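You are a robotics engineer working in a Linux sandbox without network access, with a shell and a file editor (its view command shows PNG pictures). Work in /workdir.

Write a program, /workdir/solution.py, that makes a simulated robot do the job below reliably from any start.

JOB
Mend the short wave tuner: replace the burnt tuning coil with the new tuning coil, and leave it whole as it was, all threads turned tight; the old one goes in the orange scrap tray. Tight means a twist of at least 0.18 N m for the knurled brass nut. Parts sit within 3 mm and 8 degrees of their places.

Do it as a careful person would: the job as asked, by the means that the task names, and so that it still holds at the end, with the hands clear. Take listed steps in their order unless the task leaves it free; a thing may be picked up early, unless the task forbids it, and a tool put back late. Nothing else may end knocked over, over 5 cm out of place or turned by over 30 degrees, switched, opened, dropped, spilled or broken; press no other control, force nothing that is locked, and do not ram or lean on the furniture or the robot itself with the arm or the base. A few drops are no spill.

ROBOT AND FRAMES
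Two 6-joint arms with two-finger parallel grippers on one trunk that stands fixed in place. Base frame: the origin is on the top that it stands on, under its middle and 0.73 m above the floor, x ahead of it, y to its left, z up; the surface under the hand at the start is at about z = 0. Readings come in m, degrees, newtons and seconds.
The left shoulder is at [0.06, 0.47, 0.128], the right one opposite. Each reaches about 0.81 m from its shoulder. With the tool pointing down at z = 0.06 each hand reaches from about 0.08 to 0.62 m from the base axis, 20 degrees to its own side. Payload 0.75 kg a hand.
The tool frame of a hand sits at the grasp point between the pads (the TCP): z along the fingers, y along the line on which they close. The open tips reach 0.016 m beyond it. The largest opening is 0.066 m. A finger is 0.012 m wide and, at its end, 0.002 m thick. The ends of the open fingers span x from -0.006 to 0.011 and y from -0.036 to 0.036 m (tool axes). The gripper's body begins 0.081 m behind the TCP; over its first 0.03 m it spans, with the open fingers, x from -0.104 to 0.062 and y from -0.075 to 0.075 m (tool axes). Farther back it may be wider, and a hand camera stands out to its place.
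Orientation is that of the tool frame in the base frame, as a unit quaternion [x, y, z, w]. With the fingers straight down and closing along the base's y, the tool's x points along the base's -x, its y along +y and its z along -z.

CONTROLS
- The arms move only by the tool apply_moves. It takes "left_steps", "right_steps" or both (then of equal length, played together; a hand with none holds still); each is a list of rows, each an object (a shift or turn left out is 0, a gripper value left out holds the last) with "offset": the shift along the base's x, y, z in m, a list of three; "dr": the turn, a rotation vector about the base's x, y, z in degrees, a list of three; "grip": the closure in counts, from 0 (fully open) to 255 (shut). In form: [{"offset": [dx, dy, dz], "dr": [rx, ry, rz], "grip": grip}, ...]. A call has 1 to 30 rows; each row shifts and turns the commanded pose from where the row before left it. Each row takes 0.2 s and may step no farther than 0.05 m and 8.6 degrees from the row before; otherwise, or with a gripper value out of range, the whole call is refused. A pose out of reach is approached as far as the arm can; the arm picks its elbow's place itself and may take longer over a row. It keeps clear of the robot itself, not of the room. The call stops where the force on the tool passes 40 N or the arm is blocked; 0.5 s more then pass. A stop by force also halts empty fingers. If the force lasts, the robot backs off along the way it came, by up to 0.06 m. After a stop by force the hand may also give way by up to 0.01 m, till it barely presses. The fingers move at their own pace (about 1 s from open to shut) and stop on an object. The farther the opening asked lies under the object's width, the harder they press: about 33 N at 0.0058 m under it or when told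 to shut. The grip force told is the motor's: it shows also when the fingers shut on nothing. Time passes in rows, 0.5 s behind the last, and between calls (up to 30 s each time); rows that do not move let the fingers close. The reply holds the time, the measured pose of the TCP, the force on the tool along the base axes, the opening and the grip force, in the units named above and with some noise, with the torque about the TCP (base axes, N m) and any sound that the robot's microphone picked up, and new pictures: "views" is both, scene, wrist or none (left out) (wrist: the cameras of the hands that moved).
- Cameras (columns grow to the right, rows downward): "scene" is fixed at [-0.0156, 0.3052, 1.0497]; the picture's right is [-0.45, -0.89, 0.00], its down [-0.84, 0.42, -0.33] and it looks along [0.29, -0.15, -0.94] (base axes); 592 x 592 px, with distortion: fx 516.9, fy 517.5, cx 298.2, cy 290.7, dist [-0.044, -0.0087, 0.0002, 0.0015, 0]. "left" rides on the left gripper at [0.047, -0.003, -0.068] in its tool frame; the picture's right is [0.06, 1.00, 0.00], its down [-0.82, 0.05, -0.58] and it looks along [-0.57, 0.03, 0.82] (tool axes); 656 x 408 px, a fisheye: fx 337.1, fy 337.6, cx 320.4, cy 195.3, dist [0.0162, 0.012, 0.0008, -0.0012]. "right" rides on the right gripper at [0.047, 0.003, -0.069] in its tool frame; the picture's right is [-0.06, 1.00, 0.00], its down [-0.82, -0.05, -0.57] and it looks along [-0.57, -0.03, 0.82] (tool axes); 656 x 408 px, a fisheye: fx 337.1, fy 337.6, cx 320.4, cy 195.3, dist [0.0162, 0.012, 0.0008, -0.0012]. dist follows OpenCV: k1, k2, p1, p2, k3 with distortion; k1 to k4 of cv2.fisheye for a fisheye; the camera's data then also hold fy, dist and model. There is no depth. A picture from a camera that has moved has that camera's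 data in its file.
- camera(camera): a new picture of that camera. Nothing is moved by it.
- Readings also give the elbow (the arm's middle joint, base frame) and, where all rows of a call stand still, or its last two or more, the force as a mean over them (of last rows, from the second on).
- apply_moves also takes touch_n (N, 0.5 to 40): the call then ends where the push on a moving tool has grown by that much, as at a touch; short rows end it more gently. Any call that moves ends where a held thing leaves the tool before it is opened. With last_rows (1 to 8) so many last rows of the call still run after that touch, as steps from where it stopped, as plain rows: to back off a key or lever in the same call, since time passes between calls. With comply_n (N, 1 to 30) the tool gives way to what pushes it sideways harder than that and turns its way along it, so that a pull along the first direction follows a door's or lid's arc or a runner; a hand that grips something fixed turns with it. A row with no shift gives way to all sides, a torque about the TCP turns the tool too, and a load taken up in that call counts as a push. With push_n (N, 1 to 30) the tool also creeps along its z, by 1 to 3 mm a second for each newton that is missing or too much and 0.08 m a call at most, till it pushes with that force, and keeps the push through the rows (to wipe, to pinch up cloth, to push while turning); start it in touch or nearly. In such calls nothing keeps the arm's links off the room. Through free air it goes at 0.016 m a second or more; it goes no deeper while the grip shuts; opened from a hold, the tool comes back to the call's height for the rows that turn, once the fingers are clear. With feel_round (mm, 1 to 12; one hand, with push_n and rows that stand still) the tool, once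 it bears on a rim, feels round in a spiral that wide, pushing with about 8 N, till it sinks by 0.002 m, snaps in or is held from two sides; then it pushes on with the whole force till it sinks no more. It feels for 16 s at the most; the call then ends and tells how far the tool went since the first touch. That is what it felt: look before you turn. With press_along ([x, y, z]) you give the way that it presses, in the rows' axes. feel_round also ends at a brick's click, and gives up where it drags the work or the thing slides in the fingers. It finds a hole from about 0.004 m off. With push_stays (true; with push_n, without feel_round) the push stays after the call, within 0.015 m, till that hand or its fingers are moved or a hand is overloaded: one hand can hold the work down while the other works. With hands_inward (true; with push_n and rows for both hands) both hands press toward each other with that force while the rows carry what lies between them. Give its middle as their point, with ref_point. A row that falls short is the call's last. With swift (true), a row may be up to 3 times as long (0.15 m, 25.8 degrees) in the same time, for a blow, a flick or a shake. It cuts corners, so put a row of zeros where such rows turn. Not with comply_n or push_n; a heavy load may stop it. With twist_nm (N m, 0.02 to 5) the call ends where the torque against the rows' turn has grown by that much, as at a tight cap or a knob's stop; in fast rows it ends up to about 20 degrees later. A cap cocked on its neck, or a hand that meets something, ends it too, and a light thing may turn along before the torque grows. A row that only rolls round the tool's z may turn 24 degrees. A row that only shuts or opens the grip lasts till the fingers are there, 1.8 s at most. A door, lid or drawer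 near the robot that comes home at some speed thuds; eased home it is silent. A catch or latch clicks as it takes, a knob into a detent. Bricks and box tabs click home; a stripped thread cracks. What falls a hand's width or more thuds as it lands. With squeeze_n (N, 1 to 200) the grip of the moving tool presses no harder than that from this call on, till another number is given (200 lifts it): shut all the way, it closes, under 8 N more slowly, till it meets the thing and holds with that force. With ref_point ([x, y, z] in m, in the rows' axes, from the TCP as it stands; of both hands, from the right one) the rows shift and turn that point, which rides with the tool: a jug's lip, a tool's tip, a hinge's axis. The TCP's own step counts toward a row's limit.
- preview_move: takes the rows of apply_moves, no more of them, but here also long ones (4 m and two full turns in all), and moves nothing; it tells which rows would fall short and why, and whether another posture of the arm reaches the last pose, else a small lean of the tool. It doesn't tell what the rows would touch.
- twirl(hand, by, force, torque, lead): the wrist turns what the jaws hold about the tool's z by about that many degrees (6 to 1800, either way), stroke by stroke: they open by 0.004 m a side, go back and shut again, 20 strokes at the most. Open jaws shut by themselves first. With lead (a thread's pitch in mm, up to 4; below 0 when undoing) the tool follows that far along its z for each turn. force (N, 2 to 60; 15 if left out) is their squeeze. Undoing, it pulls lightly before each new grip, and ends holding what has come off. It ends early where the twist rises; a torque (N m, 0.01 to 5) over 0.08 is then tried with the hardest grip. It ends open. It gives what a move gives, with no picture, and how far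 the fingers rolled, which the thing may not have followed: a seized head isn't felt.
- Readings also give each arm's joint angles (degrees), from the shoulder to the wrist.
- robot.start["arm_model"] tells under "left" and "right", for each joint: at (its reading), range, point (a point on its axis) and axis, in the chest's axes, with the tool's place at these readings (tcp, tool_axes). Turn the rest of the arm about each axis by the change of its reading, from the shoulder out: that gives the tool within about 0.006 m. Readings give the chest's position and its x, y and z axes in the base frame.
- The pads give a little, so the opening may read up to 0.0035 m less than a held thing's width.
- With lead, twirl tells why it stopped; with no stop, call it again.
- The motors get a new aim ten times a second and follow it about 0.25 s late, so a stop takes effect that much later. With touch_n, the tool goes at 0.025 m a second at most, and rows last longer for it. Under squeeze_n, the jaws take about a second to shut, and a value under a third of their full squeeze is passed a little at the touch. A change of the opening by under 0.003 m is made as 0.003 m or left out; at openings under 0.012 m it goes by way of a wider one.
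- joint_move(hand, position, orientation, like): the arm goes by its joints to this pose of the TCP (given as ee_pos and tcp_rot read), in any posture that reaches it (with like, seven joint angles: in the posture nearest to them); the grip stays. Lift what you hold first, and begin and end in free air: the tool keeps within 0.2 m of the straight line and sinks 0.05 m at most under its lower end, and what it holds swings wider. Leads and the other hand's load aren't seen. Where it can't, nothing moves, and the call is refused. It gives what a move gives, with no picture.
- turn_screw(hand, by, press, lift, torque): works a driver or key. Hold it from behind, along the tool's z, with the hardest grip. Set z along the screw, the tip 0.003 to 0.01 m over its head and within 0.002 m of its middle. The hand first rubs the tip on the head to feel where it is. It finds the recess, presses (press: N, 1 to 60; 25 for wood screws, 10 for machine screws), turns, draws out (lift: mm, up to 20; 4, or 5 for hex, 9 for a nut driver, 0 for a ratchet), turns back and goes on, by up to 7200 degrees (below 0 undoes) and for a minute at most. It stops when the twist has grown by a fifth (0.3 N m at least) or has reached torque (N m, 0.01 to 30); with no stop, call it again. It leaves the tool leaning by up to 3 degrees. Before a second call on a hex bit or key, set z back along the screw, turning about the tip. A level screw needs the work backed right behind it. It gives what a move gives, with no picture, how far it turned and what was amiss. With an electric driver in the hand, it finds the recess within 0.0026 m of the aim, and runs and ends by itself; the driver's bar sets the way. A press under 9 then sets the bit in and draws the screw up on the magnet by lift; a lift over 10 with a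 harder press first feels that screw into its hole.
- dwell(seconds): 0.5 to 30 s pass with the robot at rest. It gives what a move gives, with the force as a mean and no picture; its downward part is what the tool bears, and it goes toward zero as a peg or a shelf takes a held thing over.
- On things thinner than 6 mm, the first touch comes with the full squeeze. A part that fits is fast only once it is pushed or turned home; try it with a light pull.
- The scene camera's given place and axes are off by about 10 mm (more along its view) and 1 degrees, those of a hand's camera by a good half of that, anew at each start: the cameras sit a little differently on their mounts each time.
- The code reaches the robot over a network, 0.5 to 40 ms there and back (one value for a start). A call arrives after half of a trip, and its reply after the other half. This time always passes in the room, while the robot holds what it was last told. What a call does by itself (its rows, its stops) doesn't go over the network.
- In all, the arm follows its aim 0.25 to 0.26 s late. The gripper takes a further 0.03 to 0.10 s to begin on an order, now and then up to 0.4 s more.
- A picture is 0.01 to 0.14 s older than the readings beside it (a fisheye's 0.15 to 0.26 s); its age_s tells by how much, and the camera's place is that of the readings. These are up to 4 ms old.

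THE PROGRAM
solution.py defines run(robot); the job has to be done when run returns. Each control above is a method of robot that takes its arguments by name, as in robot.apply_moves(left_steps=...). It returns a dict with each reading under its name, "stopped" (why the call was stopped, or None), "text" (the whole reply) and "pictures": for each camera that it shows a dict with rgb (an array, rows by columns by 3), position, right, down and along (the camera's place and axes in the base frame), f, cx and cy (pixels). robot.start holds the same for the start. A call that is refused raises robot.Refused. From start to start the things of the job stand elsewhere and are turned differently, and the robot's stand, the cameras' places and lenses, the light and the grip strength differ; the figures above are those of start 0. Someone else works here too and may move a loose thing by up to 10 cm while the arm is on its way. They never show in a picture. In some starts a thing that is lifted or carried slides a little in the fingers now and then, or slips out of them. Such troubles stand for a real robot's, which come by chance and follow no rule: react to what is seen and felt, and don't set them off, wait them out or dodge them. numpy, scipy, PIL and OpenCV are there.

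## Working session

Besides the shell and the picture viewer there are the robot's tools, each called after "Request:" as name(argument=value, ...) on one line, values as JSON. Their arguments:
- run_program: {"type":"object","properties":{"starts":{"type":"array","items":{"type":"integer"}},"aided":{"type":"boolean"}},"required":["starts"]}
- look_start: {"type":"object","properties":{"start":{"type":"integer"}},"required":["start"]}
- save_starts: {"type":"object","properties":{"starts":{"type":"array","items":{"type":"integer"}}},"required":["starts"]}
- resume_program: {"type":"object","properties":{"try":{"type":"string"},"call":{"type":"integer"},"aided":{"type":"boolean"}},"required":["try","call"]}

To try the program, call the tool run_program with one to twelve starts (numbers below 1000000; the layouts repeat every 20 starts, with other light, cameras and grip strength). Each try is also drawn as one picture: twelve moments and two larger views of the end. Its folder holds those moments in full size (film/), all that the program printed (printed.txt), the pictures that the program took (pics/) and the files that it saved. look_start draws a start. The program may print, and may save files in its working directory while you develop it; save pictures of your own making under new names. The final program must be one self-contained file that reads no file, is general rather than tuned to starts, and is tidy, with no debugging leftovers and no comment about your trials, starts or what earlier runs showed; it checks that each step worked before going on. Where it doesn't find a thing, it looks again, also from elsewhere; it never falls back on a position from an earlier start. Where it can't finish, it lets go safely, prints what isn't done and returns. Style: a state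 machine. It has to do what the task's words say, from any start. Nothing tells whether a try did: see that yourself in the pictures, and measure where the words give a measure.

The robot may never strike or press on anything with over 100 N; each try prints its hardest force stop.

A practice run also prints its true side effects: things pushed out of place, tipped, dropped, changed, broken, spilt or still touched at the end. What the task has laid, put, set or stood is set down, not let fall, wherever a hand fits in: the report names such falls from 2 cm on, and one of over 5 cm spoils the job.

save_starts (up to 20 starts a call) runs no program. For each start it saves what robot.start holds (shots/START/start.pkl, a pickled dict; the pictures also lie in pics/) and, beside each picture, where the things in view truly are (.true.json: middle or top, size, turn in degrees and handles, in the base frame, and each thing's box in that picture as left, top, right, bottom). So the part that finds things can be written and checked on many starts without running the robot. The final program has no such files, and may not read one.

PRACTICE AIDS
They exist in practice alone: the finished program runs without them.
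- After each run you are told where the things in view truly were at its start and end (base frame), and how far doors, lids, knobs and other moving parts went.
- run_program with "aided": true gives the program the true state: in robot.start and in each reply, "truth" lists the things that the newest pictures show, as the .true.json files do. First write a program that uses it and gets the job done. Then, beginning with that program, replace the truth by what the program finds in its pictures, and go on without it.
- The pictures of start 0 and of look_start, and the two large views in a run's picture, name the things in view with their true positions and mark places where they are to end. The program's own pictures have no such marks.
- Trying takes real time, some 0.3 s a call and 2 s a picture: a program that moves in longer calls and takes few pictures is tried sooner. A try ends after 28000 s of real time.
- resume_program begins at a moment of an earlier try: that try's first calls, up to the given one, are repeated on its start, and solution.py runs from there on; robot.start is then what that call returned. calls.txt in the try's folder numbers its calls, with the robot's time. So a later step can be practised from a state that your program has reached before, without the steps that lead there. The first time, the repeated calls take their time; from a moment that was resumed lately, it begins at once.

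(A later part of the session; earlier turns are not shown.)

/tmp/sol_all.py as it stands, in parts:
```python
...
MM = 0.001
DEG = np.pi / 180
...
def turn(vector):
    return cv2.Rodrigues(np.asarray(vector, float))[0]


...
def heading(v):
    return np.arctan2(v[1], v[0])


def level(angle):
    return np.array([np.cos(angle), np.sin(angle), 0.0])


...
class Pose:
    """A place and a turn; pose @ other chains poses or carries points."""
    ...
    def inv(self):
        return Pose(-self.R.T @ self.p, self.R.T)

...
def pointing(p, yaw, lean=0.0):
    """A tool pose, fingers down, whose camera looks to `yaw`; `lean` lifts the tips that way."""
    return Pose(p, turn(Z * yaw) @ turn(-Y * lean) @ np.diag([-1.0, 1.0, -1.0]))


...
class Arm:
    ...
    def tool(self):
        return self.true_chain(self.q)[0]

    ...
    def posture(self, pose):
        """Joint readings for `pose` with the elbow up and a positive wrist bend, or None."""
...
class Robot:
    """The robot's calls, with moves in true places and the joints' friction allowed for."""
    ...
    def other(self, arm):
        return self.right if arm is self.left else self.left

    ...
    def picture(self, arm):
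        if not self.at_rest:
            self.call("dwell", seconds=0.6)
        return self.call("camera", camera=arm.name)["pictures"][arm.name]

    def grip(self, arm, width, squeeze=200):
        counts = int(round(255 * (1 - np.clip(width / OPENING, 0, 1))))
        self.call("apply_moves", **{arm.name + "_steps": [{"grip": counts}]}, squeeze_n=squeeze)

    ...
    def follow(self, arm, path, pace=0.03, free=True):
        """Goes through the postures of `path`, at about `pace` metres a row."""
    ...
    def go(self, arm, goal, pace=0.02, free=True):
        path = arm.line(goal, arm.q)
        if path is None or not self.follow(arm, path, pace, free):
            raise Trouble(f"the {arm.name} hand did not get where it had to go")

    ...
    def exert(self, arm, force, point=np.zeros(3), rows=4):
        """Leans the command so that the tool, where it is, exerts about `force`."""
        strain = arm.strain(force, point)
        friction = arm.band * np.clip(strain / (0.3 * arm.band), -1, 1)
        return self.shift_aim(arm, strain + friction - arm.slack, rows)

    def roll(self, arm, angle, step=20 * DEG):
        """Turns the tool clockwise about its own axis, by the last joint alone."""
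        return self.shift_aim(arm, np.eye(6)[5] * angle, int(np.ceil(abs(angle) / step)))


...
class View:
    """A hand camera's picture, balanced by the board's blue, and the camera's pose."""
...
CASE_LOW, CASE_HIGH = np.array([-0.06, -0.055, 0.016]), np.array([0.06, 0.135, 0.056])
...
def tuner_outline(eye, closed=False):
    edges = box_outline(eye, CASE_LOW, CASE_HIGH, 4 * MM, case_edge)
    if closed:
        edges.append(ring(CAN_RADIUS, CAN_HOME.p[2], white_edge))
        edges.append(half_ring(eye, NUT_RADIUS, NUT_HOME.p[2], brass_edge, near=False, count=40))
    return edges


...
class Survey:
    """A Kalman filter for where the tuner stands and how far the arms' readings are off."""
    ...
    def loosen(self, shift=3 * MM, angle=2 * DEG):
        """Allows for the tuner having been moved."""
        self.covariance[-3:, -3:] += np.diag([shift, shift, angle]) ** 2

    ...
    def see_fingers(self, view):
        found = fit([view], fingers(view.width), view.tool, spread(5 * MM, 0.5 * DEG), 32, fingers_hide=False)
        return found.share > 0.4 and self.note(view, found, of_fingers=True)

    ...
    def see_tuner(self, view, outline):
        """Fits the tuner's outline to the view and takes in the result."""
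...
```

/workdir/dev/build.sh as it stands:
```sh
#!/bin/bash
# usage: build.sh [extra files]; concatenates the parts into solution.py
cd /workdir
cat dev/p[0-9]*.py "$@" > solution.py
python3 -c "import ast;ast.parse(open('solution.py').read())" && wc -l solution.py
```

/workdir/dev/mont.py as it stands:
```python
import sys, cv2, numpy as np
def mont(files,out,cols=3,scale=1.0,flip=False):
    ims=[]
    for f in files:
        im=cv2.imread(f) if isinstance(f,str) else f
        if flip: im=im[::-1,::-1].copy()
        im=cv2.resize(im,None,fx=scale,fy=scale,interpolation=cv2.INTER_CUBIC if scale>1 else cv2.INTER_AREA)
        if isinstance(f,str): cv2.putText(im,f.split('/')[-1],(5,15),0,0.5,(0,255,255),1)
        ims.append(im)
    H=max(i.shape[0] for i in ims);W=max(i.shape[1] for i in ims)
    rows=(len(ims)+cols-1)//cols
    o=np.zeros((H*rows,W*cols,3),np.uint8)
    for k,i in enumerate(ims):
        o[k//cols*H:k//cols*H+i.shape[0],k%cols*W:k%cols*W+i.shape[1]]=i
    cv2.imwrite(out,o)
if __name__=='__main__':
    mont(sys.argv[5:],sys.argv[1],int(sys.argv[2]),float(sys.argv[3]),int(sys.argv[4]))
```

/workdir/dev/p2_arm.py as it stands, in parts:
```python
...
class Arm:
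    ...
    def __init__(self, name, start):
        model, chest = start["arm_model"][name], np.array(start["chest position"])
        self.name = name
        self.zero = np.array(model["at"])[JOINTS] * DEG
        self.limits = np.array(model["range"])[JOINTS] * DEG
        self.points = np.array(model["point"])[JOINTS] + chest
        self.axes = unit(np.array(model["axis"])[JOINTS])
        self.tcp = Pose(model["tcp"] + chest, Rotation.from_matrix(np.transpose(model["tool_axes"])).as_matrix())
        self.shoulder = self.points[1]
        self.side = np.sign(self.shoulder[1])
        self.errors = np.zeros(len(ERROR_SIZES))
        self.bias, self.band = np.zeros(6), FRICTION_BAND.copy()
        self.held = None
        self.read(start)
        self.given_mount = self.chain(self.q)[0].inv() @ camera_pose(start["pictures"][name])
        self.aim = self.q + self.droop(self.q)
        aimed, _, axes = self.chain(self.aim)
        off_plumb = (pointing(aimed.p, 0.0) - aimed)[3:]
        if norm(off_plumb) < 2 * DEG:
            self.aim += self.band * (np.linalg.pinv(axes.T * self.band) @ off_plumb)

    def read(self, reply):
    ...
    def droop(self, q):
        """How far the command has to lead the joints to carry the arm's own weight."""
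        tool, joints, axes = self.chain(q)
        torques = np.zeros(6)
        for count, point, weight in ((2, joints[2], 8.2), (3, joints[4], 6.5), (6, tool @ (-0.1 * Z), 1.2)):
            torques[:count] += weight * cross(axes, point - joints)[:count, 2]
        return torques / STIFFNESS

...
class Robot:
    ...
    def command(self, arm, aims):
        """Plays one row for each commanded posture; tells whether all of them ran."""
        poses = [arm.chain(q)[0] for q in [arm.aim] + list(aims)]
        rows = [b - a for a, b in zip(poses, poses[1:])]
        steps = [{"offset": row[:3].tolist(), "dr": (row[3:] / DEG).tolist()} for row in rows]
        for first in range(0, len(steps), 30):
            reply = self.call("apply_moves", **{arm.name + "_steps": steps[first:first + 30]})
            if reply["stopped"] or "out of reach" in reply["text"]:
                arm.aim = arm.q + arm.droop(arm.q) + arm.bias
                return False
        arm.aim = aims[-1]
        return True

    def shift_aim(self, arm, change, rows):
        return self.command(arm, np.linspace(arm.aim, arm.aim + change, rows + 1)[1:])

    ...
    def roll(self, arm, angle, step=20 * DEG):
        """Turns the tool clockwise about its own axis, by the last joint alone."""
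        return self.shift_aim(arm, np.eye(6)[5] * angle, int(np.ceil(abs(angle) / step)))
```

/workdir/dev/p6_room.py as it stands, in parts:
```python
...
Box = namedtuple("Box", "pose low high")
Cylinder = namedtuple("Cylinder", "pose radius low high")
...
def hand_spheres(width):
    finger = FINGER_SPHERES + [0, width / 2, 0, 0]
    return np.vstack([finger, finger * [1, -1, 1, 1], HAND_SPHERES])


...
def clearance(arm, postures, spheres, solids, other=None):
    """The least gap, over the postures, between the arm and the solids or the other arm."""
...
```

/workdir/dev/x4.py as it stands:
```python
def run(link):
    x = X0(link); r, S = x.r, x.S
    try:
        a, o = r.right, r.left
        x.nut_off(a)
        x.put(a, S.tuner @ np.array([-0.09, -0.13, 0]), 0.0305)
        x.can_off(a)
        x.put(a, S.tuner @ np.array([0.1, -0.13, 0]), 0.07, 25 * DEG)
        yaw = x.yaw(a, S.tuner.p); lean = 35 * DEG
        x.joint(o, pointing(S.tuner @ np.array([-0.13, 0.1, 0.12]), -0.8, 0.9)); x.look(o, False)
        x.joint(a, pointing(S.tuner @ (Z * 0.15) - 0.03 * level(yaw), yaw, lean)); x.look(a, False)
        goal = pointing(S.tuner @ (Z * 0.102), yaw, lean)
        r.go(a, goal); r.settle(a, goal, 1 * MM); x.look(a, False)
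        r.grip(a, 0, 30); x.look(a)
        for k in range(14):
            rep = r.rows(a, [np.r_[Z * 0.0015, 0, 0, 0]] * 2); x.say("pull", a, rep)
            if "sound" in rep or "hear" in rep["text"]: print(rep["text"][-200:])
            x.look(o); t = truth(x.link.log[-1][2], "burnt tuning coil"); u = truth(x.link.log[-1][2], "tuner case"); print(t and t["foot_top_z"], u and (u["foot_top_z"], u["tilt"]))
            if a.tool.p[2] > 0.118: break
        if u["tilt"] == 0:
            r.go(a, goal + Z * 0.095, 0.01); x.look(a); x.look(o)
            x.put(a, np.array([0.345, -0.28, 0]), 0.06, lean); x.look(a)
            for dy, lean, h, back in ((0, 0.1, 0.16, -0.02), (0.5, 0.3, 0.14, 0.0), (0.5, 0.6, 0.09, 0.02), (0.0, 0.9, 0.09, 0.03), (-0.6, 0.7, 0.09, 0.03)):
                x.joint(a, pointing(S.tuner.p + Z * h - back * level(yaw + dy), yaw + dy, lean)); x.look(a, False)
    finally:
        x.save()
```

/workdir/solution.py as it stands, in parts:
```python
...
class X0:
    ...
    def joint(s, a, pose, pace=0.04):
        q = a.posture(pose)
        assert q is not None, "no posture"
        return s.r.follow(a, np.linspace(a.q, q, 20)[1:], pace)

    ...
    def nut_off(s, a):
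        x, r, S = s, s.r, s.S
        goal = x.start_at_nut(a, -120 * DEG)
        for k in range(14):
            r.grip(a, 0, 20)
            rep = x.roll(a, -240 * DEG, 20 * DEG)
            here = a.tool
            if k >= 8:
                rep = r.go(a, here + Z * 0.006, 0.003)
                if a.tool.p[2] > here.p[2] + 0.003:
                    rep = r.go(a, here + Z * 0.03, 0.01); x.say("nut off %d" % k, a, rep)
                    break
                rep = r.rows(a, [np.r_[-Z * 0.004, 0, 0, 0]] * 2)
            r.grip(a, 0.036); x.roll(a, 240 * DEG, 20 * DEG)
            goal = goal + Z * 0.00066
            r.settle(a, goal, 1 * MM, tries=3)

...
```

```bash
cd /workdir; cat >> dev/p6_room.py <<'EOF'
def route(arm, goal, spheres, solids, other, margin=0.015):
    """Postures that lead to posture `goal` over all solids, lifted no higher than needed; or None."""
    ends = clearance(arm, [arm.q, goal], spheres, solids, other)
    lift = np.array([0, -1, 0, 0, 0.7, 0]) * DEG
    for first, second in sorted(product((0, 5, 11, 19, 30), repeat=2), key=sum):
        corners = [arm.q, arm.q + first * lift, goal + second * lift, goal]
        path = [q for a, b in zip(corners, corners[1:]) if (a != b).any()
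                for q in np.linspace(a, b, 2 + int(np.abs((b - a) * [2, 2, 1.5, 1, 1, 0.5]).max() / (4 * DEG)))[1:]]
        path = np.clip(path or [goal], *arm.limits.T)
        if clearance(arm, path, spheres, solids, other) >= min(margin, ends - 1 * MM):
            return list(path)
    return None


EOF
cat > dev/x_common.py <<'EOF'


import pickle
np.set_printoptions(precision=1, suppress=True, linewidth=200)


class Logged:
    def __init__(self, link):
        self.link, self.start, self.log = link, link.start, [("start", {}, link.start)]
        self.Refused = link.Refused

    def __getattr__(self, name):
        def call(**k):
            r = getattr(self.link, name)(**k)
            self.log.append((name, k, r))
            extra = [l for l in r["text"].split("\n") if not l.startswith(("time_s", "left_", "right_", "chest", "left joints", "right joints")) and name != "camera"]
            if extra: print(len(self.log) - 1, "!!", extra)
            return r
        return call


def md(d):
    return np.r_[d[:3] * 1e3, d[3:] / DEG]


def truth(reply, name):
    for x in reply.get("truth") or []:
        if x["name"] == name and "centre" in x:
            return x


class X0:
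    def __init__(s, link):
        s.link = Logged(link)
        s.r = Robot(s.link)
        s.S = Survey(s.r)
        t = truth(link.start, "tuner case")
        s.S.tuner = Pose([0.345, t["centre"][1] - 0.04, 0]); s.S.loosen(0.005, 1 * DEG)
        s.views = []; s.extra = []; s.column = 0.027
        for a in s.r.arms:
            v = View(link.start["pictures"][a.name], a)
            s.S.see_fingers(v)

    def solids(s):
        T = s.S.tuner
        return [Box(Pose(), np.array([-1, -1, -1]), np.array([1, 1, 0.01])), Box(T, CASE_LOW, CASE_HIGH),
                Box(T, np.array([-0.025, 0.08, 0.056]), np.array([0.035, 0.12, 0.094])), Cylinder(T, s.column, 0.05, 0.142),
                Box(T, np.array([-0.05, -0.305, 0]), np.array([0.05, -0.175, 0.04])),
                Box(Pose(), np.array([0.535, -1, 0]), np.array([1, 1, 0.15]))] + s.extra

    def look(s, a, closed=None, quiet=False):
        pic = s.r.picture(a); v = View(pic, a)
        if closed is not None:
            T = s.S.tuner
            ok = s.S.see_tuner(v, lambda e: tuner_outline(e, closed)); f = s.S.last
            if not quiet or not ok: print(len(s.link.log) - 1, "look", a.name, ok, f.found, round(f.share, 2), (f.pose @ (Z * .14) - T @ (Z * .14)) * 1e3)
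        s.views.append(dict(call=len(s.link.log) - 1, arm=a.name, pic=pic, q=a.q, width=a.width, errors=a.errors, tuner=(s.S.tuner.p, s.S.tuner.R), truth=s.link.log[-1][2].get("truth")))
        return v

    def joint(s, a, pose, pace=0.04, held=None):
        q = a.posture(pose)
        assert q is not None, "no posture"
        sp = hand_spheres(a.width)
        if held is not None: sp = np.vstack([sp, held])
        path = route(a, q, sp, s.solids(), s.r.other(a))
        assert path is not None, "no route"
        assert s.r.follow(a, path, pace), "follow"

    def rel(s, a):
        return (s.S.tuner.inv() @ a.tool).p * 1e3

    def say(s, tag, a):
        print(len(s.link.log) - 1, tag, "at", s.rel(a), "w %.1f" % (a.width * 1e3), "F", a.force, "tw %.2f" % a.twist, "slack", a.slack / DEG)

    def tr(s, *names):
        for n in names:
            t = truth(s.link.log[-1][2], n)
            if t: print("    ", n, t["centre"], t["foot_top_z"], t["yaw"], t["tilt"])

    def yaw(s, a, p):
        return heading(p - a.shoulder)

    def save(s):
        pickle.dump(s.link.log, open("log.pkl", "wb")); pickle.dump(s.views, open("views.pkl", "wb"))

    def away(s, o):
        s.joint(o, pointing([0.25, 0.3 * o.side + s.S.tuner.p[1] * 0.5, 0.2], -0.6 * o.side))

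    def calibrate(s, a, closed=True):
        S = s.S; yaw = s.yaw(a, S.tuner.p)
        for dy, lean, h, back in ((0, 0.35, 0.22, 0.03), (0.5, 0.3, 0.19, 0.03), (-0.5, 0.5, 0.17, 0.06)):
            s.joint(a, pointing(S.tuner.p + Z * h - back * level(yaw), yaw + dy, lean)); s.look(a, closed, True)

    def settle(s, a, goal, **k):
        n = len(s.link.log); ok = s.r.settle(a, goal, **k); s.settles.append(len(s.link.log) - n if ok else -1)
    settles = []

    def start_at_nut(s, a, roll):
        x, r, S = s, s.r, s.S
        o = r.other(a)
        x.away(o); x.calibrate(a)
        yaw = x.yaw(a, S.tuner.p)
        r.grip(a, 0.04)
        goal = pointing(S.tuner @ (Z * 0.175), yaw + roll)
        x.joint(a, goal); x.look(a, True)
        goal = pointing(S.tuner @ (Z * 0.147), yaw + roll)
        r.go(a, goal, 0.01); x.settle(a, goal)
        return goal

    def nut_off(s, a):
        x, r, S = s, s.r, s.S
        goal = x.start_at_nut(a, -120 * DEG)
        for k in range(14):
            r.grip(a, 0, 20)
            r.roll(a, -240 * DEG)
            here = a.tool
            if k >= 8:
                r.exert(a, Z * 3.5)
                x.say("test %d" % k, a)
                if a.tool.p[2] > here.p[2] + 0.002:
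                    r.go(a, here + Z * 0.03, 0.01); x.say("nut off %d" % k, a)
                    break
                r.exert(a, Z * 0)
            r.grip(a, 0.036); r.roll(a, 240 * DEG)
            goal = goal + Z * 0.00066
            x.settle(a, goal, across=1.2 * MM, height=1.5 * MM, angle=2 * DEG)
        S.loosen(1.5 * MM, 1 * DEG)

    def put(s, a, p, z, lean=0.0, held=None):
        x, r = s, s.r
        yaw = x.yaw(a, p)
        x.joint(a, pointing([p[0], p[1], z + 0.05], yaw, lean), held=held)
        r.go(a, pointing([p[0], p[1], z + 0.008], yaw, lean))
        r.go(a, pointing([p[0], p[1], z - 0.002], yaw, lean), 0.004, False); x.say("put", a)
        r.grip(a, min(a.width + 0.02, 0.066))
        r.go(a, pointing([p[0], p[1], z + 0.07], yaw, lean), 0.03)

    def can_off(s, a, lean=25 * DEG):
        x, r, S = s, s.r, s.S
        yaw = x.yaw(a, S.tuner.p)
        r.grip(a, 0.066)
        x.joint(a, pointing(S.tuner @ (Z * 0.18) - 0.02 * level(yaw), yaw, lean)); x.look(a, False)
        goal = pointing(S.tuner @ (Z * 0.115), yaw, lean)
        r.go(a, goal); x.settle(a, goal); x.look(a)
        r.grip(a, 0, 12); x.look(a)
        r.go(a, goal + Z * 0.02, 0.005, False)
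        r.go(a, goal + Z * 0.105, 0.015); x.say("can up", a); x.look(a)
        return np.array([[*(a.tool.inv() @ (a.tool.p - Z * d)), 0.03] for d in (0.01, 0.04)])

    def open_up(x):
        r, S = x.r, x.S
        a = r.right if S.tuner.p[1] < 0 else r.left
        x.nut_off(a); x.look(a)
        x.nut_spot = S.tuner @ np.array([-0.105, 0.0 if a is r.right else 0.06, 0])
        x.put(a, x.nut_spot, 0.029); x.look(a)
        x.away(r.left); a = r.right
        if S.tuner.p[1] > 0: x.calibrate(a, False)
        held = x.can_off(a)
        x.can_spot = S.tuner @ np.array([0.11, -0.13, 0])
        x.put(a, x.can_spot, 0.069, 25 * DEG, held); x.look(a)
        x.extra.append(Cylinder(Pose(x.can_spot), 0.027, 0, 0.082)); x.column = 0.017
EOF
cat > dev/x5.py <<'EOF'


def run(link):
    x = X0(link); r, S = x.r, x.S
    try:
        x.open_up()
        L, R = r.left, r.right
        x.away(R); x.calibrate(L, False); x.away(L)
        r.grip(R, 0, 30)
        hold = pointing(S.tuner @ np.array([0, -0.039, 0.056]), x.yaw(R, S.tuner.p) + 15 * DEG, 35 * DEG) @ Pose(R=turn(-Z * 160 * DEG)) @ Pose([-0.004, 0, -0.017])
        x.joint(R, hold + Z * 0.03 - hold.axis * 0.02); x.look(R, False)
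        r.go(R, hold + Z * 0.004); x.settle(R, hold + Z * 0.004); r.go(R, hold + Z * -0.003, 0.003, False); x.say("touch", R)
        r.exert(R, -Z * 10, Z * 0.017); x.say("hold", R); r.exert(R, -Z * 20, Z * 0.017); x.say("hold", R)
        S.loosen(1 * MM, 0.5 * DEG)
        a = L; yaw = x.yaw(a, S.tuner.p) - 15 * DEG; lean = 28 * DEG
        x.joint(a, pointing(S.tuner @ (Z * 0.16) - 0.03 * level(yaw), yaw, lean)); x.look(a, False)
        r.grip(a, 0.05)
        goal = pointing(S.tuner @ (Z * 0.106), yaw, lean)
        r.go(a, goal); x.settle(a, goal); x.look(a, False)
        r.grip(a, 0); x.look(a)
        for F in range(5, 45, 3):
            r.exert(a, Z * F); x.say("pull %d" % F, a)
            if a.tool.p[2] > goal.p[2] + 0.008: break
        x.say("holder", R); x.look(a); x.tr("burnt tuning coil", "tuner case")
        print(x.settles)
    finally:
        x.save()
EOF
dev/build.sh dev/x_common.py dev/x5.py
```

```text
974 solution.py
```

Request:
run_program(starts=[2], aided=true)

```text
start 2: the program crashed; ended at 196 s after 125 calls; force stops 0; side effects: none; picture: runs/012_start2/film.png
truly, at the start (base frame, m): screening can middle [0.345, -0.04, 0.092], turned -90.0 degrees; new tuning coil middle [0.265, 0.208, 0.026], turned 176.0 degrees; knurled brass nut middle [0.345, -0.04, 0.134], turned -90.0 degrees; orange scrap tray top [0.345, -0.28, 0.014], turned -90.0 degrees; tuner case middle [0.345, 0.0, 0.076], turned -90.0 degrees; orange scrap tray middle [0.345, -0.28, 0.025], turned -90.0 degrees; tuner repair board middle [0.365, 0.0, 0.01], turned -90.0 degrees; tuner leaflet middle [0.645, 0.228, 0.133], turned -90.0 degrees; blue antistatic t-shirt middle [0.635, -0.118, 0.049], its own corners (two of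 the hem, then the upper outer ends) [[0.543, -0.126, 0.01], [0.645, -0.098, 0.007], [0.554, -0.246, 0.017], [0.567, -0.058, 0.006]], the middle of its top edge [0.743, -0.149, 0.01], 12% lying open; washing basket middle [0.643, -0.14, 0.06], turned -90.0 degrees; yellow measuring lead middle [0.462, -0.472, 0.002]
truly, at the end (base frame, m): screening can middle [0.454, -0.169, 0.046], turned -109.0 degrees; new tuning coil middle [0.265, 0.208, 0.026], turned 177.0 degrees; knurled brass nut middle [0.242, -0.039, 0.017], turned 132.0 degrees; burnt tuning coil middle [0.345, -0.04, 0.088], turned -90.0 degrees; orange scrap tray top [0.345, -0.28, 0.014], turned -90.0 degrees; orange scrap tray middle [0.345, -0.28, 0.025], turned -90.0 degrees; yellow measuring lead middle [0.462, -0.472, 0.002]; tuner case middle [0.345, 0.0, 0.076], turned -90.0 degrees; black measuring lead middle [0.461, 0.472, 0.002]; blue measuring lead middle [0.461, -0.525, 0.002]; tuner repair board middle [0.365, 0.0, 0.01], turned -90.0 degrees; red measuring lead middle [0.461, 0.525, 0.002]; tuner leaflet middle [0.645, 0.228, 0.133], turned -90.0 degrees; yellow test plug middle [0.592, -0.458, 0.007], turned -90.0 degrees; yellow test plug middle [0.592, -0.486, 0.007], turned -90.0 degrees; black test plug middle [0.592, 0.458, 0.007], turned -90.0 degrees
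14 look right True 118 0.87 [-0.8 -0.3  0.3]
58 test 8 at [ -0.6  -0.2 152.4] w 23.8 F [-0.4  0.5 -8. ] tw 0.01 slack [-0.  -1.  -0.6  0.1 -0.1  0.4]
64 test 9 at [ -0.    0.2 155.4] w 25.4 F [-0.2 -0.3 -2.1] tw 0.05 slack [ 0.  -0.9 -0.7  0.1 -0.1  0.2]
71 test 10 at [  0.9  -0.2 153.9] w 25.6 F [ 0.7 -0.6 -2.3] tw 0.09 slack [ 0.  -1.  -0.6  0.2 -0.1  0.2]
78 test 11 at [  0.4  -0.1 157.8] w 23.9 F [ 1.3  2.  -1.4] tw 0.03 slack [ 0.1 -0.9 -0.4  0.2 -0.1  0.3]
79 nut off 11 at [  0.   -1.1 185.3] w 23.9 F [-3.9 -6.4 -2.8] tw 0.06 slack [ 0.1  0.6 -0.3  0.2 -0.   0.2]
84 put at [-104.3    0.5   31.1] w 23.9 F [ 0.7 -1.1  9.4] tw 0.07 slack [-0.2  0.7  0.8  0.2 -0.7  0.4]
93 look right True 53 0.59 [ 1.   1.1 -1.2]
104 can up at [  0.4  -0.1 214.8] w 52.4 F [ 0.7  0.7 -2.4] tw -0.01 slack [ 0.  -0.8 -0.4 -0.2 -0.1  0.2]
109 put at [ 110.1 -129.7   68.9] w 52.4 F [-0.1  0.4  2.8] tw -0.08 slack [-0.2  0.6  0.6 -0.3 -0.2 -0. ]
Traceback (most recent call last):
  File "solution.py", line 958, in run
    x.joint(R, hold + Z * 0.03 - hold.axis * 0.02); x.look(R, False)
               ~~~~~~~~~~~~~~~~^~~~~~~~~~~~~~~~~~
  File "solution.py", line 81, in __sub__
    return np.r_[self.p - other.p, turn_of(self.R @ other.R.T)]
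                          ^^^^^^^
AttributeError: 'numpy.ndarray' object has no attribute 'p'
```

```bash
cd /workdir; sed -i 's/hold + Z \* 0.03 - hold.axis \* 0.02/hold + (Z * 0.03 - hold.axis * 0.02)/' dev/x5.py; sed -i 's/r.exert(a, Z \* 3.5)/r.exert(a, Z * 6)/; s/if k >= 8:/if k >= 9:/' dev/x_common.py; dev/build.sh dev/x_common.py dev/x5.py
```

```text
974 solution.py
```

Request:
run_program(starts=[2,0], aided=true)

```text
start 2: the program ran to its end; ended at 215 s after 145 calls; force stops 0; side effects: tuner case is still touched; tuner burnt is still touched; picture: runs/013_start2/film.png
truly, at the start (base frame, m): screening can middle [0.345, -0.04, 0.092], turned -90.0 degrees; new tuning coil middle [0.265, 0.208, 0.026], turned 176.0 degrees; knurled brass nut middle [0.345, -0.04, 0.134], turned -90.0 degrees; orange scrap tray top [0.345, -0.28, 0.014], turned -90.0 degrees; tuner case middle [0.345, 0.0, 0.076], turned -90.0 degrees; orange scrap tray middle [0.345, -0.28, 0.025], turned -90.0 degrees; tuner repair board middle [0.365, 0.0, 0.01], turned -90.0 degrees; tuner leaflet middle [0.645, 0.228, 0.133], turned -90.0 degrees; blue antistatic t-shirt middle [0.635, -0.118, 0.049], its own corners (two of the hem, then the upper outer ends) [[0.543, -0.126, 0.01], [0.645, -0.098, 0.007], [0.554, -0.246, 0.017], [0.567, -0.058, 0.006]], the middle of its top edge [0.743, -0.149, 0.01], 12% lying open; washing basket middle [0.643, -0.14, 0.06], turned -90.0 degrees; yellow measuring lead middle [0.462, -0.472, 0.002]
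truly, at the end (base frame, m): screening can middle [0.455, -0.171, 0.046], turned -109.0 degrees; new tuning coil middle [0.265, 0.207, 0.026], turned -146.0 degrees; knurled brass nut middle [0.241, -0.042, 0.017], turned 13.0 degrees; burnt tuning coil middle [0.345, -0.041, 0.116], turned -102.0 degrees; tuner case middle [0.345, -0.001, 0.076], turned -90.0 degrees; tuner repair board middle [0.365, 0.0, 0.01], turned -90.0 degrees; orange scrap tray middle [0.345, -0.28, 0.025], turned -90.0 degrees; blue antistatic t-shirt middle [0.635, -0.118, 0.049], its own corners (two of the hem, then the upper outer ends) [[0.543, -0.126, 0.01], [0.645, -0.098, 0.007], [0.554, -0.246, 0.017], [0.567, -0.058, 0.006]], the middle of its top edge [0.743, -0.149, 0.01], 12% lying open; washing basket middle [0.643, -0.14, 0.06], turned -90.0 degrees; tuner leaflet middle [0.645, 0.228, 0.133], turned -90.0 degrees; yellow measuring lead middle [0.462, -0.472, 0.002]; yellow test plug middle [0.592, -0.458, 0.007], turned -90.0 degrees
14 look right True 116 0.86 [-0.7 -0.4  0.1]
67 test 9 at [ -1.2   0.9 158.1] w 25.4 F [ 0.1  0.5 -2. ] tw 0.05 slack [ 0.  -1.  -0.5  0.1 -0.2  0.5]
68 nut off 9 at [ -1.3  -0.4 183.2] w 25.4 F [-4.4 -6.7 -3.3] tw 0.03 slack [ 0.   0.8 -0.8  0.   0.3  0.3]
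73 put at [-104.3   -0.1   29.6] w 25.4 F [-0.3 -1.2  7.7] tw 0.04 slack [ 0.2  0.7  0.9  0.3 -0.8 -0.1]
82 look right True 51 0.57 [ 1.2  0.5 -1. ]
90 can up at [  1.3  -0.7 213.5] w 52.3 F [-0.1  0.1 -2.7] tw -0.02 slack [-0.1 -0.8 -0.6  0.2  0.3 -0.3]
95 put at [ 110.1 -130.7   66.9] w 52.3 F [ 1.2 -0.3  1.2] tw 0.02 slack [ 0.3  0.5  0.4  0.2 -0.1 -0.3]
114 look right True 50 0.81 [-1.1  0.5  0.5]
117 touch at [ -4.4 -49.3  71.3] w 0.0 F [-3.5 -5.6 11.8] tw -0.01 slack [-0.2  1.1  0.8 -0.1 -0.4 -0.2]
118 hold at [ -4.5 -49.1  71.4] w 0.0 F [ 1.6  4.4 12.2] tw -0.02 slack [-0.2  1.5  1.7 -1.   1.1  0.5]
119 hold at [ -5.1 -49.2  71.3] w 0.0 F [ 5.9 10.3 21.5] tw -0.06 slack [-0.4  2.6  2.6 -1.6  2.4 -0.2]
122 look left True 50 0.79 [1.2 0.1 0.3]
133 look left True 37 0.65 [-0.4  0.1  0.6]
137 pull 5 at [ -0.2  -0.5 104.9] w 30.2 F [ 1.   0.  -6.3] tw -0.23 slack [ 0.  -1.2 -0.8  0.7 -0.7 -0. ]
138 pull 8 at [ -0.2  -0.5 104.9] w 30.2 F [-0.8  2.6 -8.7] tw -0.18 slack [ 0.  -1.5 -1.1  0.9 -1.   0.1]
139 pull 11 at [ -0.2  -0.6 104.9] w 30.2 F [ -2.5   3.7 -14.5] tw -0.11 slack [ 0.  -1.9 -1.4  1.3 -1.4  0.1]
140 pull 14 at [ -0.2  -0.6 105. ] w 30.2 F [ -2.7   5.9 -17. ] tw -0.32 slack [ 0.1 -2.3 -1.7  1.5 -1.8  0.1]
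141 pull 17 at [ -0.1  -0.7 105. ] w 30.3 F [ -1.2   4.2 -17.4] tw -0.34 slack [ 0.1 -2.7 -2.   2.  -2.1 -0.1]
142 pull 20 at [  0.   -0.9 105.2] w 30.4 F [ -3.2   9.5 -20.2] tw -0.27 slack [ 0.2 -3.1 -2.3  1.9 -2.4  0. ]
143 !! ['heard: pop']
143 pull 23 at [  3.  -12.9 138.6] w 27.2 F [ 0.   2.9 -5.5] tw -0.13 slack [ 0.1 -1.5 -1.3  1.  -0.9 -0.1]
143 holder at [ -5.9 -50.4  71.5] w 0.0 F [ 4.   7.1 20.2] tw 0.01 slack [-0.3  2.7  2.8 -1.1  1.6 -0.2]
     burnt tuning coil [0.345, -0.041, 0.116] [0.086, 0.147] -102.0 2
     tuner case [0.345, -0.001, 0.076] [0.01, 0.141] -90.0 0
[2, 1, 2, 0, 2, 2, 1, 0, 1, 2, 0, 1, 7]

start 0: the program crashed; ended at 234 s after 185 calls; force stops 0; side effects: tuner case was pushed out of place; picture: runs/013_start0/film.png
truly, at the start (base frame, m): screening can middle [0.345, 0.06, 0.092], turned -90.0 degrees; new tuning coil middle [0.284, 0.272, 0.026], turned -174.0 degrees; knurled brass nut middle [0.345, 0.06, 0.134], turned -90.0 degrees; orange scrap tray top [0.345, -0.18, 0.014], turned -90.0 degrees; tuner case middle [0.345, 0.1, 0.076], turned -90.0 degrees; orange scrap tray middle [0.345, -0.18, 0.025], turned -90.0 degrees; tuner repair board middle [0.365, 0.1, 0.01], turned -90.0 degrees; tuner leaflet middle [0.645, 0.328, 0.133], turned -90.0 degrees; blue antistatic t-shirt middle [0.635, -0.018, 0.049], its own corners (two of the hem, then the upper outer ends) [[0.543, -0.026, 0.01], [0.645, 0.002, 0.007], [0.554, -0.146, 0.017], [0.567, 0.042, 0.006]], the middle of its top edge [0.743, -0.049, 0.01], 12% lying open; washing basket middle [0.643, -0.04, 0.06], turned -90.0 degrees; yellow measuring lead middle [0.462, -0.372, 0.002]
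truly, at the end (base frame, m): screening can middle [0.336, -0.007, 0.092], turned -70.0 degrees; new tuning coil middle [0.284, 0.272, 0.026], turned -165.0 degrees; knurled brass nut middle [0.336, -0.007, 0.134], turned -73.0 degrees; orange scrap tray top [0.345, -0.18, 0.014], turned -90.0 degrees; tuner case middle [0.322, 0.031, 0.076], turned -70.0 degrees; tuner repair board middle [0.365, 0.1, 0.01], turned -90.0 degrees; orange scrap tray middle [0.345, -0.18, 0.025], turned -90.0 degrees; blue antistatic t-shirt middle [0.635, -0.018, 0.049], its own corners (two of the hem, then the upper outer ends) [[0.543, -0.026, 0.01], [0.645, 0.002, 0.007], [0.554, -0.146, 0.017], [0.567, 0.042, 0.006]], the middle of its top edge [0.743, -0.049, 0.01], 12% lying open; washing basket middle [0.643, -0.04, 0.06], turned -90.0 degrees; black measuring lead middle [0.461, 0.572, 0.002]; tuner leaflet middle [0.645, 0.328, 0.133], turned -90.0 degrees; red measuring lead middle [0.461, 0.625, 0.002]; black test plug middle [0.592, 0.558, 0.007], turned -90.0 degrees
ft hand out of reach, approached as far as the arm can: row 1 (row 1: joint 6 at its end (1 is at the shoulder); short by 0.004 m and 2.0 degrees)']
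137 !! ['left hand out of reach, approached as far as the arm can: row 1 (row 1: joint 6 at its end (1 is at the shoulder); short by 0.004 m and 2.0 degrees)']
138 !! ['left hand out of reach, approached as far as the arm can: row 1 (row 1: joint 6 at its end (1 is at the shoulder); short by 0.004 m and 2.0 degrees)']
139 !! ['left hand out of reach, approached as far as the arm can: row 1 (row 1: joint 6 at its end (1 is at the shoulder); short by 0.004 m and 2.0 degrees)']
140 !! ['left hand out of reach, approached as far as the arm can: row 1 (row 1: joint 6 at its end (1 is at the shoulder); short by 0.004 m and 2.0 degrees)']
141 !! ['left hand out of reach, approached as far as the arm can: row 1 (row 1: joint 6 at its end (1 is at the shoulder); short by 0.004 m and 2.0 degrees)']
142 !! ['left hand out of reach, approached as far as the arm can: row 1 (row 1: joint 6 at its end (1 is at the shoulder); short by 0.004 m and 2.0 degrees)']
145 test 9 at [ 39.9  61.9 142.1] w 0.0 F [ 1.  -0.4 -1.3] tw 0.00 slack [ 0.1 -0.5  0.1  0.1 -1.   0.3]
146 nut off 9 at [ 40.5  68.7 162.5] w 0.0 F [-0.1 -0.1 -2.1] tw -0.04 slack [ 0.3 -0.4 -0.4 -0.2 -0.1  0.4]
151 put at [-116.6   52.    35.4] w 0.0 F [-9.  -1.9 14. ] tw -0.09 slack [-1.8  1.8  0.3 -1.1 -0.   0.6]
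169 look right True 52 0.54 [-2.1 -2.2 -2.2]
182 can up at [ -5.4  -3.4 185.5] w 52.6 F [ -4.2  -9.4 -21.8] tw 0.18 slack [ 0.  -0.6 -3.   0.3  0.1  0.3]
185 !! ['stopped in row 1 (right hand): the held thing left the tool; the commanded pose is now the measured one']
Traceback (most recent call last):
  File "solution.py", line 953, in run
    x.open_up()
    ~~~~~~~~~^^
  File "solution.py", line 946, in open_up
    x.put(a, x.can_spot, 0.069, 25 * DEG, held); x.look(a)
    ~~~~~^^^^^^^^^^^^^^^^^^^^^^^^^^^^^^^^^^^^^^
  File "solution.py", line 918, in put
    x.joint(a, pointing([p[0], p[1], z + 0.05], yaw, lean), held=held)
    ~~~~~~~^^^^^^^^^^^^^^^^^^^^^^^^^^^^^^^^^^^^^^^^^^^^^^^^^^^^^^^^^^^
  File "solution.py", line 853, in joint
    assert s.r.follow(a, path, pace), "follow"
           ~~~~~~~~~~^^^^^^^^^^^^^^^
AssertionError: follow
```

```bash
cd /workdir; head -20 runs/013_start0/printed.txt | cut -c1-250; python3 - <<'EOF'
import pickle
L=pickle.load(open('/workdir/runs/013_start0/log.pkl','rb'))
for i,(n,k,r) in enumerate(L[:34]):
    if 'left_ee_pos' in r: print(i,n,len(k.get('left_steps',[])),r['left_joint angles'],r['left_ee_pos'],r['left_gripper_width'],r.get("left joints allow a turn about the tool's z of"))
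EOF
```

```text
14 look left True 119 0.82 [-0.6  0.5 -0.1]
18 !! ['left hand out of reach, approached as far as the arm can: row 3 (row 3: joint 6 at its end (1 is at the shoulder); short by 0.001 m and 5.0 degrees)']
21 !! ['left hand out of reach, approached as far as the arm can: row 18 (row 18: joint 6 at its end (1 is at the shoulder); short by 0.002 m and 7.0 degrees)']
22 !! ['left hand out of reach, approached as far as the arm can: row 2 (row 2: joint 6 at its end (1 is at the shoulder); short by 0.001 m and 6.0 degrees)']
23 !! ['left hand out of reach, approached as far as the arm can: row 2 (row 2: joint 6 at its end (1 is at the shoulder); short by 0.002 m and 6.0 degrees)']
24 !! ['left hand out of reach, approached as far as the arm can: row 2 (row 2: joint 6 at its end (1 is at the shoulder); short by 0.002 m and 6.0 degrees)']
25 !! ['left hand out of reach, approached as far as the arm can: row 2 (row 2: joint 6 at its end (1 is at the shoulder); short by 0.002 m and 6.0 degrees)']
26 !! ['left hand out of reach, approached as far as the arm can: row 2 (row 2: joint 6 at its end (1 is at the shoulder); short by 0.002 m and 5.0 degrees)']
27 !! ['left hand out of reach, approached as far as the arm can: row 2 (row 2: joint 6 at its end (1 is at the shoulder); short by 0.002 m and 5.0 degrees)']
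28 !! ['left hand out of reach, approached as far as the arm can: row 2 (row 2: joint 6 at its end (1 is at the shoulder); short by 0.002 m and 5.0 degrees)']
29 !! ['left hand out of reach, approached as far as the arm can: row 2 (row 2: joint 6 at its end (1 is at the shoulder); short by 0.002 m and 5.0 degrees)']
30 !! ['left hand out of reach, approached as far as the arm can: row 2 (row 2: joint 6 at its end (1 is at the shoulder); short by 0.002 m and 5.0 degrees)']
32 !! ['stopped in row 6 (left hand): the held thing left the tool; the commanded pose is now the measured one']
34 !! ['left hand out of reach, approached as far as the arm can: row 6 (row 6: joint 6 at its end (1 is at the shoulder); short by 0.001 m and 14.0 degrees)']
35 !! ['left hand out of reach, approached as far as the arm can: row 2 (row 2: joint 6 at its end (1 is at the shoulder); short by 0.001 m and 6.0 degrees)']
36 !! ['left hand out of reach, approached as far as the arm can: row 2 (row 2: joint 6 at its end (1 is at the shoulder); short by 0.001 m and 5.0 degrees)']
37 !! ['left hand out of reach, approached as far as the arm can: row 2 (row 2: joint 6 at its end (1 is at the shoulder); short by 0.001 m and 5.0 degrees)']
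38 !! ['left hand out of reach, approached as far as the arm can: row 2 (row 2: joint 6 at its end (1 is at the shoulder); short by 0.002 m and 5.0 degrees)']
39 !! ['left hand out of reach, approached as far as the arm can: row 2 (row 2: joint 6 at its end (1 is at the shoulder); short by 0.001 m and 5.0 degrees)']
40 !! ['left hand out of reach, approached as far as the arm can: row 2 (row 2: joint 6 at its end (1 is at the shoulder); short by 0.002 m and 5.0 degrees)']
0 start 0 [49.2, 0.5, 0.0, 81.4, 0.1, 99.1, 49.0] [0.2922, 0.2006, 0.27] 0.0659 None
1 apply_moves 0 [49.2, 0.5, 0.0, 81.4, 0.1, 99.1, 49.0] [0.2922, 0.2006, 0.2701] 0.0659 None
2 apply_moves 11 [55.4, 8.0, 0.0, 84.0, -0.1, 68.2, 0.1] [0.3266, 0.0847, 0.2183] 0.0659 [170.0, -170.0]
3 dwell 0 [55.4, 8.1, 0.0, 84.0, -0.1, 68.1, 0.1] [0.3266, 0.0846, 0.218] 0.0659 None
5 apply_moves 8 [60.1, 12.4, 0.0, 82.9, -12.0, 70.7, 34.6] [0.3288, 0.0823, 0.1906] 0.0659 [210.0, -140.0]
6 dwell 0 [60.1, 12.7, 0.0, 82.6, -12.1, 71.1, 34.6] [0.3285, 0.0817, 0.1903] 0.0659 None
8 apply_moves 14 [48.8, 2.4, 0.0, 103.2, 18.5, 52.7, -45.8] [0.3099, 0.1078, 0.1675] 0.0659 [120.0, -220.0]
9 dwell 0 [48.8, 2.3, 0.0, 103.3, 18.5, 52.6, -45.8] [0.3098, 0.1079, 0.1674] 0.0659 None
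11 apply_moves 1 [48.8, 2.3, 0.0, 103.3, 18.7, 52.6, -46.0] [0.3095, 0.1075, 0.1674] 0.04 [120.0, -220.0]
12 apply_moves 17 [56.0, 30.3, 0.0, 56.2, -1.8, 93.7, -121.6] [0.3458, 0.058, 0.1752] 0.04 [50.0, -290.0]
13 dwell 0 [56.0, 30.4, 0.0, 56.1, -1.8, 93.7, -121.6] [0.346, 0.0576, 0.1752] 0.04 None
15 apply_moves 5 [56.0, 30.1, 0.0, 62.5, -1.8, 87.8, -121.5] [0.345, 0.0589, 0.1442] 0.04 [50.0, -290.0]
16 apply_moves 3 [55.8, 30.1, 0.0, 62.2, -1.5, 88.3, -121.1] [0.3451, 0.0594, 0.1463] 0.04 [50.0, -290.0]
17 apply_moves 1 [55.7, 30.1, 0.0, 61.8, -1.3, 88.6, -121.0] [0.345, 0.0593, 0.1484] 0.0256 [50.0, -290.0]
18 apply_moves 12 [55.8, 30.0, 0.0, 61.8, -1.4, 87.1, -175.0] [0.3477, 0.0548, 0.1487] 0.023 [0.0, -350.0]
19 apply_moves 1 [55.8, 30.0, 0.0, 61.8, -1.4, 88.1, -175.3] [0.3458, 0.0576, 0.1488] 0.0364 [0.0, -350.0]
20 apply_moves 12 [55.5, 28.8, 0.0, 64.0, -1.5, 86.2, 64.0] [0.3477, 0.061, 0.1483] 0.0364 [240.0, -110.0]
21 apply_moves 27 [56.3, 28.7, 0.0, 64.0, -3.1, 86.9, 175.3] [0.3446, 0.0626, 0.1486] 0.0364 [350.0, 0.0]
22 apply_moves 12 [56.1, 28.7, 0.0, 63.9, -2.8, 87.2, 175.3] [0.345, 0.0633, 0.1495] 0.0364 [350.0, 0.0]
23 apply_moves 12 [55.5, 28.7, 0.0, 63.9, -2.0, 87.2, 175.3] [0.347, 0.0646, 0.1496] 0.0364 [350.0, 0.0]
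24 apply_moves 12 [55.3, 28.7, 0.0, 63.8, -1.6, 87.3, 175.3] [0.3471, 0.0648, 0.1496] 0.0364 [350.0, 0.0]
25 apply_moves 12 [55.0, 28.9, 0.0, 63.6, -1.0, 87.5, 175.3] [0.3473, 0.0646, 0.1498] 0.0364 [350.0, 0.0]
26 apply_moves 12 [54.8, 28.9, 0.0, 63.5, -0.4, 87.2, 175.3] [0.3482, 0.0638, 0.1497] 0.0364 [350.0, 0.0]
27 apply_moves 12 [54.6, 28.9, 0.0, 63.5, 0.1, 87.2, 175.3] [0.3485, 0.0636, 0.1499] 0.0367 [350.0, 0.0]
28 apply_moves 12 [54.3, 28.9, 0.0, 63.5, 0.7, 87.3, 175.3] [0.3485, 0.0641, 0.1499] 0.0367 [350.0, 0.0]
29 apply_moves 12 [54.2, 28.9, 0.0, 63.5, 1.0, 87.3, 175.3] [0.3486, 0.0643, 0.1499] 0.0367 [350.0, 0.0]
30 apply_moves 12 [54.0, 28.9, 0.0, 63.5, 1.5, 87.2, 175.3] [0.3487, 0.0642, 0.1497] 0.0367 [350.0, 0.0]
31 apply_moves 1 [54.3, 28.9, 0.0, 63.5, 2.3, 87.3, 175.3] [0.3444, 0.0612, 0.1497] 0.0252 [350.0, 0.0]
32 apply_moves 12 [55.6, 27.1, 0.0, 66.1, 3.1, 85.9, 69.4] [0.3298, 0.0578, 0.1518] 0.0 [240.0, -100.0]
33 apply_moves 1 [55.0, 27.1, 0.0, 66.1, 3.1, 85.5, 69.4] [0.3343, 0.0591, 0.1518] 0.036 [240.0, -100.0]
```

```bash
cd /workdir; python3 - <<'EOF'
p='/workdir/dev/p2_arm.py'; s=open(p).read()
s=s.replace('''        return self.shift_aim(arm, np.eye(6)[5] * angle, int(np.ceil(abs(angle) / step)))''','''        return self.shift_aim(arm, np.eye(6)[5] * arm.clockwise * angle, int(np.ceil(abs(angle) / step)))''')
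s=s.replace('''        self.side = np.sign(self.shoulder[1])
''','''        self.side = np.sign(self.shoulder[1])
        self.clockwise = np.sign(self.axes[5] @ self.tcp.axis)
''')
s=s.replace('''                arm.aim = arm.q + arm.droop(arm.q) + arm.bias
''','''                arm.aim = arm.q if reply["stopped"] else arm.q + arm.droop(arm.q) + arm.bias
''')
open(p,'w').write(s)
EOF
python3 dev/mont.py /tmp/m.png 2 1.2 1 $(ls runs/013_start2/pics/*.png | tail -5 | head -1) $(ls runs/013_start2/pics/*.png | tail -3); ls runs/013_start2/film
```

```text
00_0s.png
01_19s.png
02_30s.png
03_48s.png
04_67s.png
05_86s.png
06_98s.png
07_116s.png
08_139s.png
09_168s.png
10_190s.png
11_215s.png
```

View /tmp/m.png

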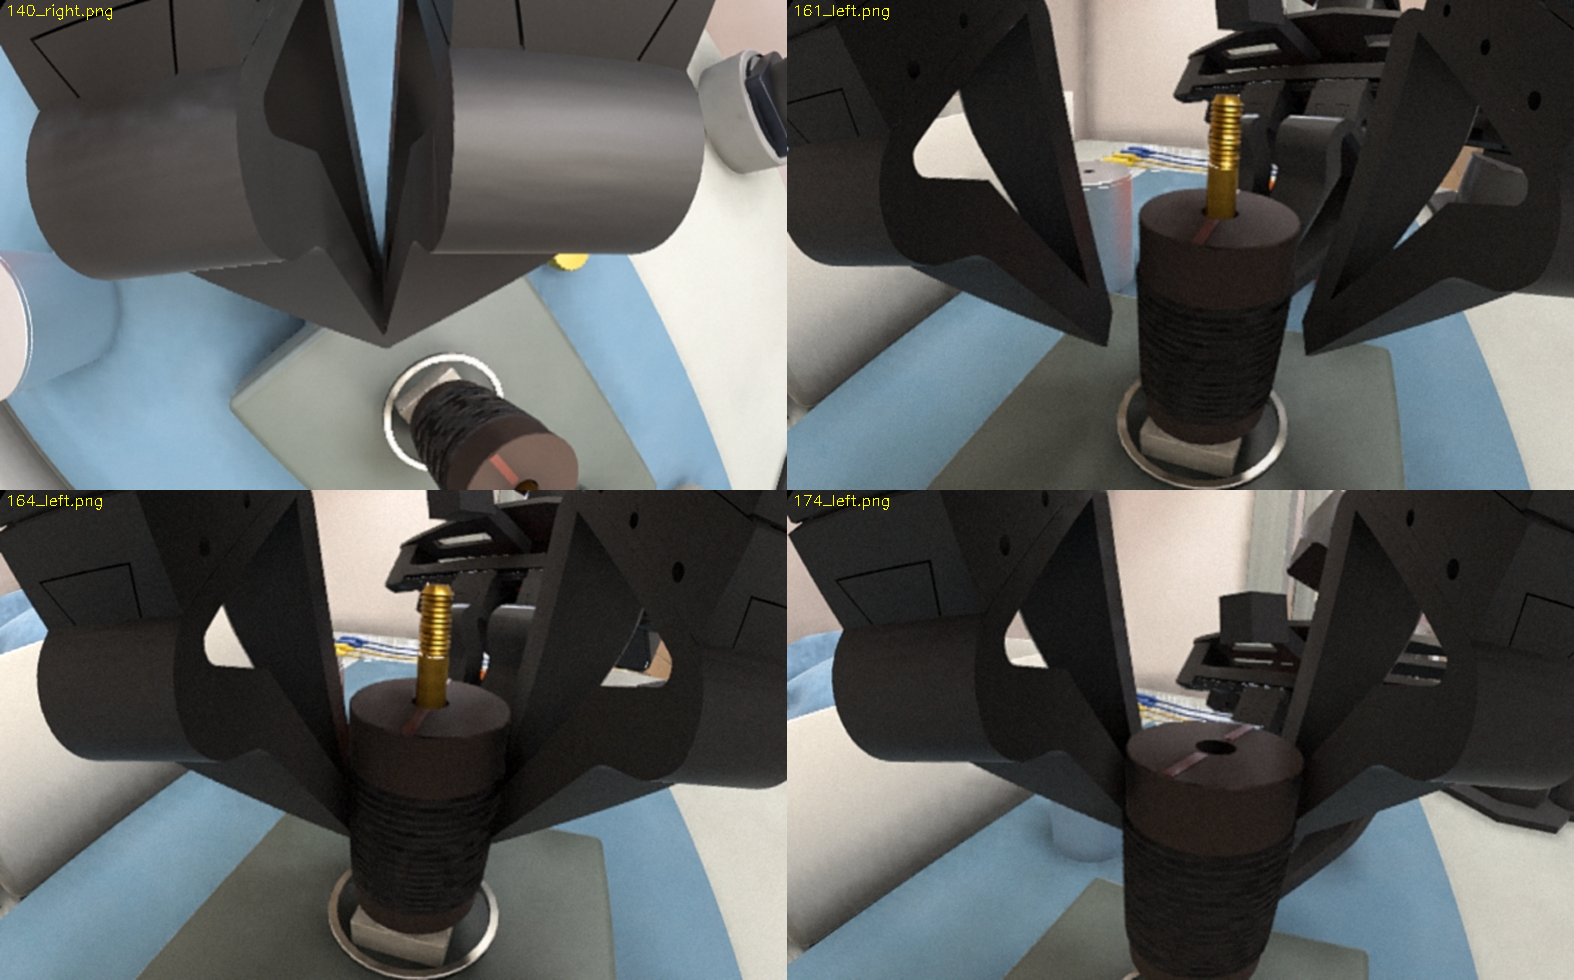

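```bash
cd /workdir; cat > dev/x6.py <<'EOF'


def run(link):
    x = X0(link); r, S = x.r, x.S
    try:
        L = a = r.left
        c = np.array(truth(link.start, "new tuning coil")["centre"]); x.extra.append(Cylinder(Pose(c * [1, 1, 0]), 0.035, 0, 0.042))
        x.away(r.right); x.calibrate(L, True)
        yaw = x.yaw(a, c)
        for dy, lean, h, back in ((0, 0.0, 0.2, 0.0), (0, 0, 0.12, -0.02), (1.5, 0, 0.075, -0.01), (-1.5, 0, 0.075, -0.01), (0, 0.4, 0.07, 0.01), (0.9, 0.5, 0.07, 0.01), (2.6, -0.4, 0.075, -0.01)):
            try: x.joint(a, pointing(c * [1, 1, 0] + Z * h - back * level(yaw + dy), yaw + dy, lean)); x.look(a)
            except AssertionError as e: print(e)
    finally:
        x.save()
EOF
dev/build.sh dev/x_common.py dev/x6.py
```

```text
962 solution.py
```

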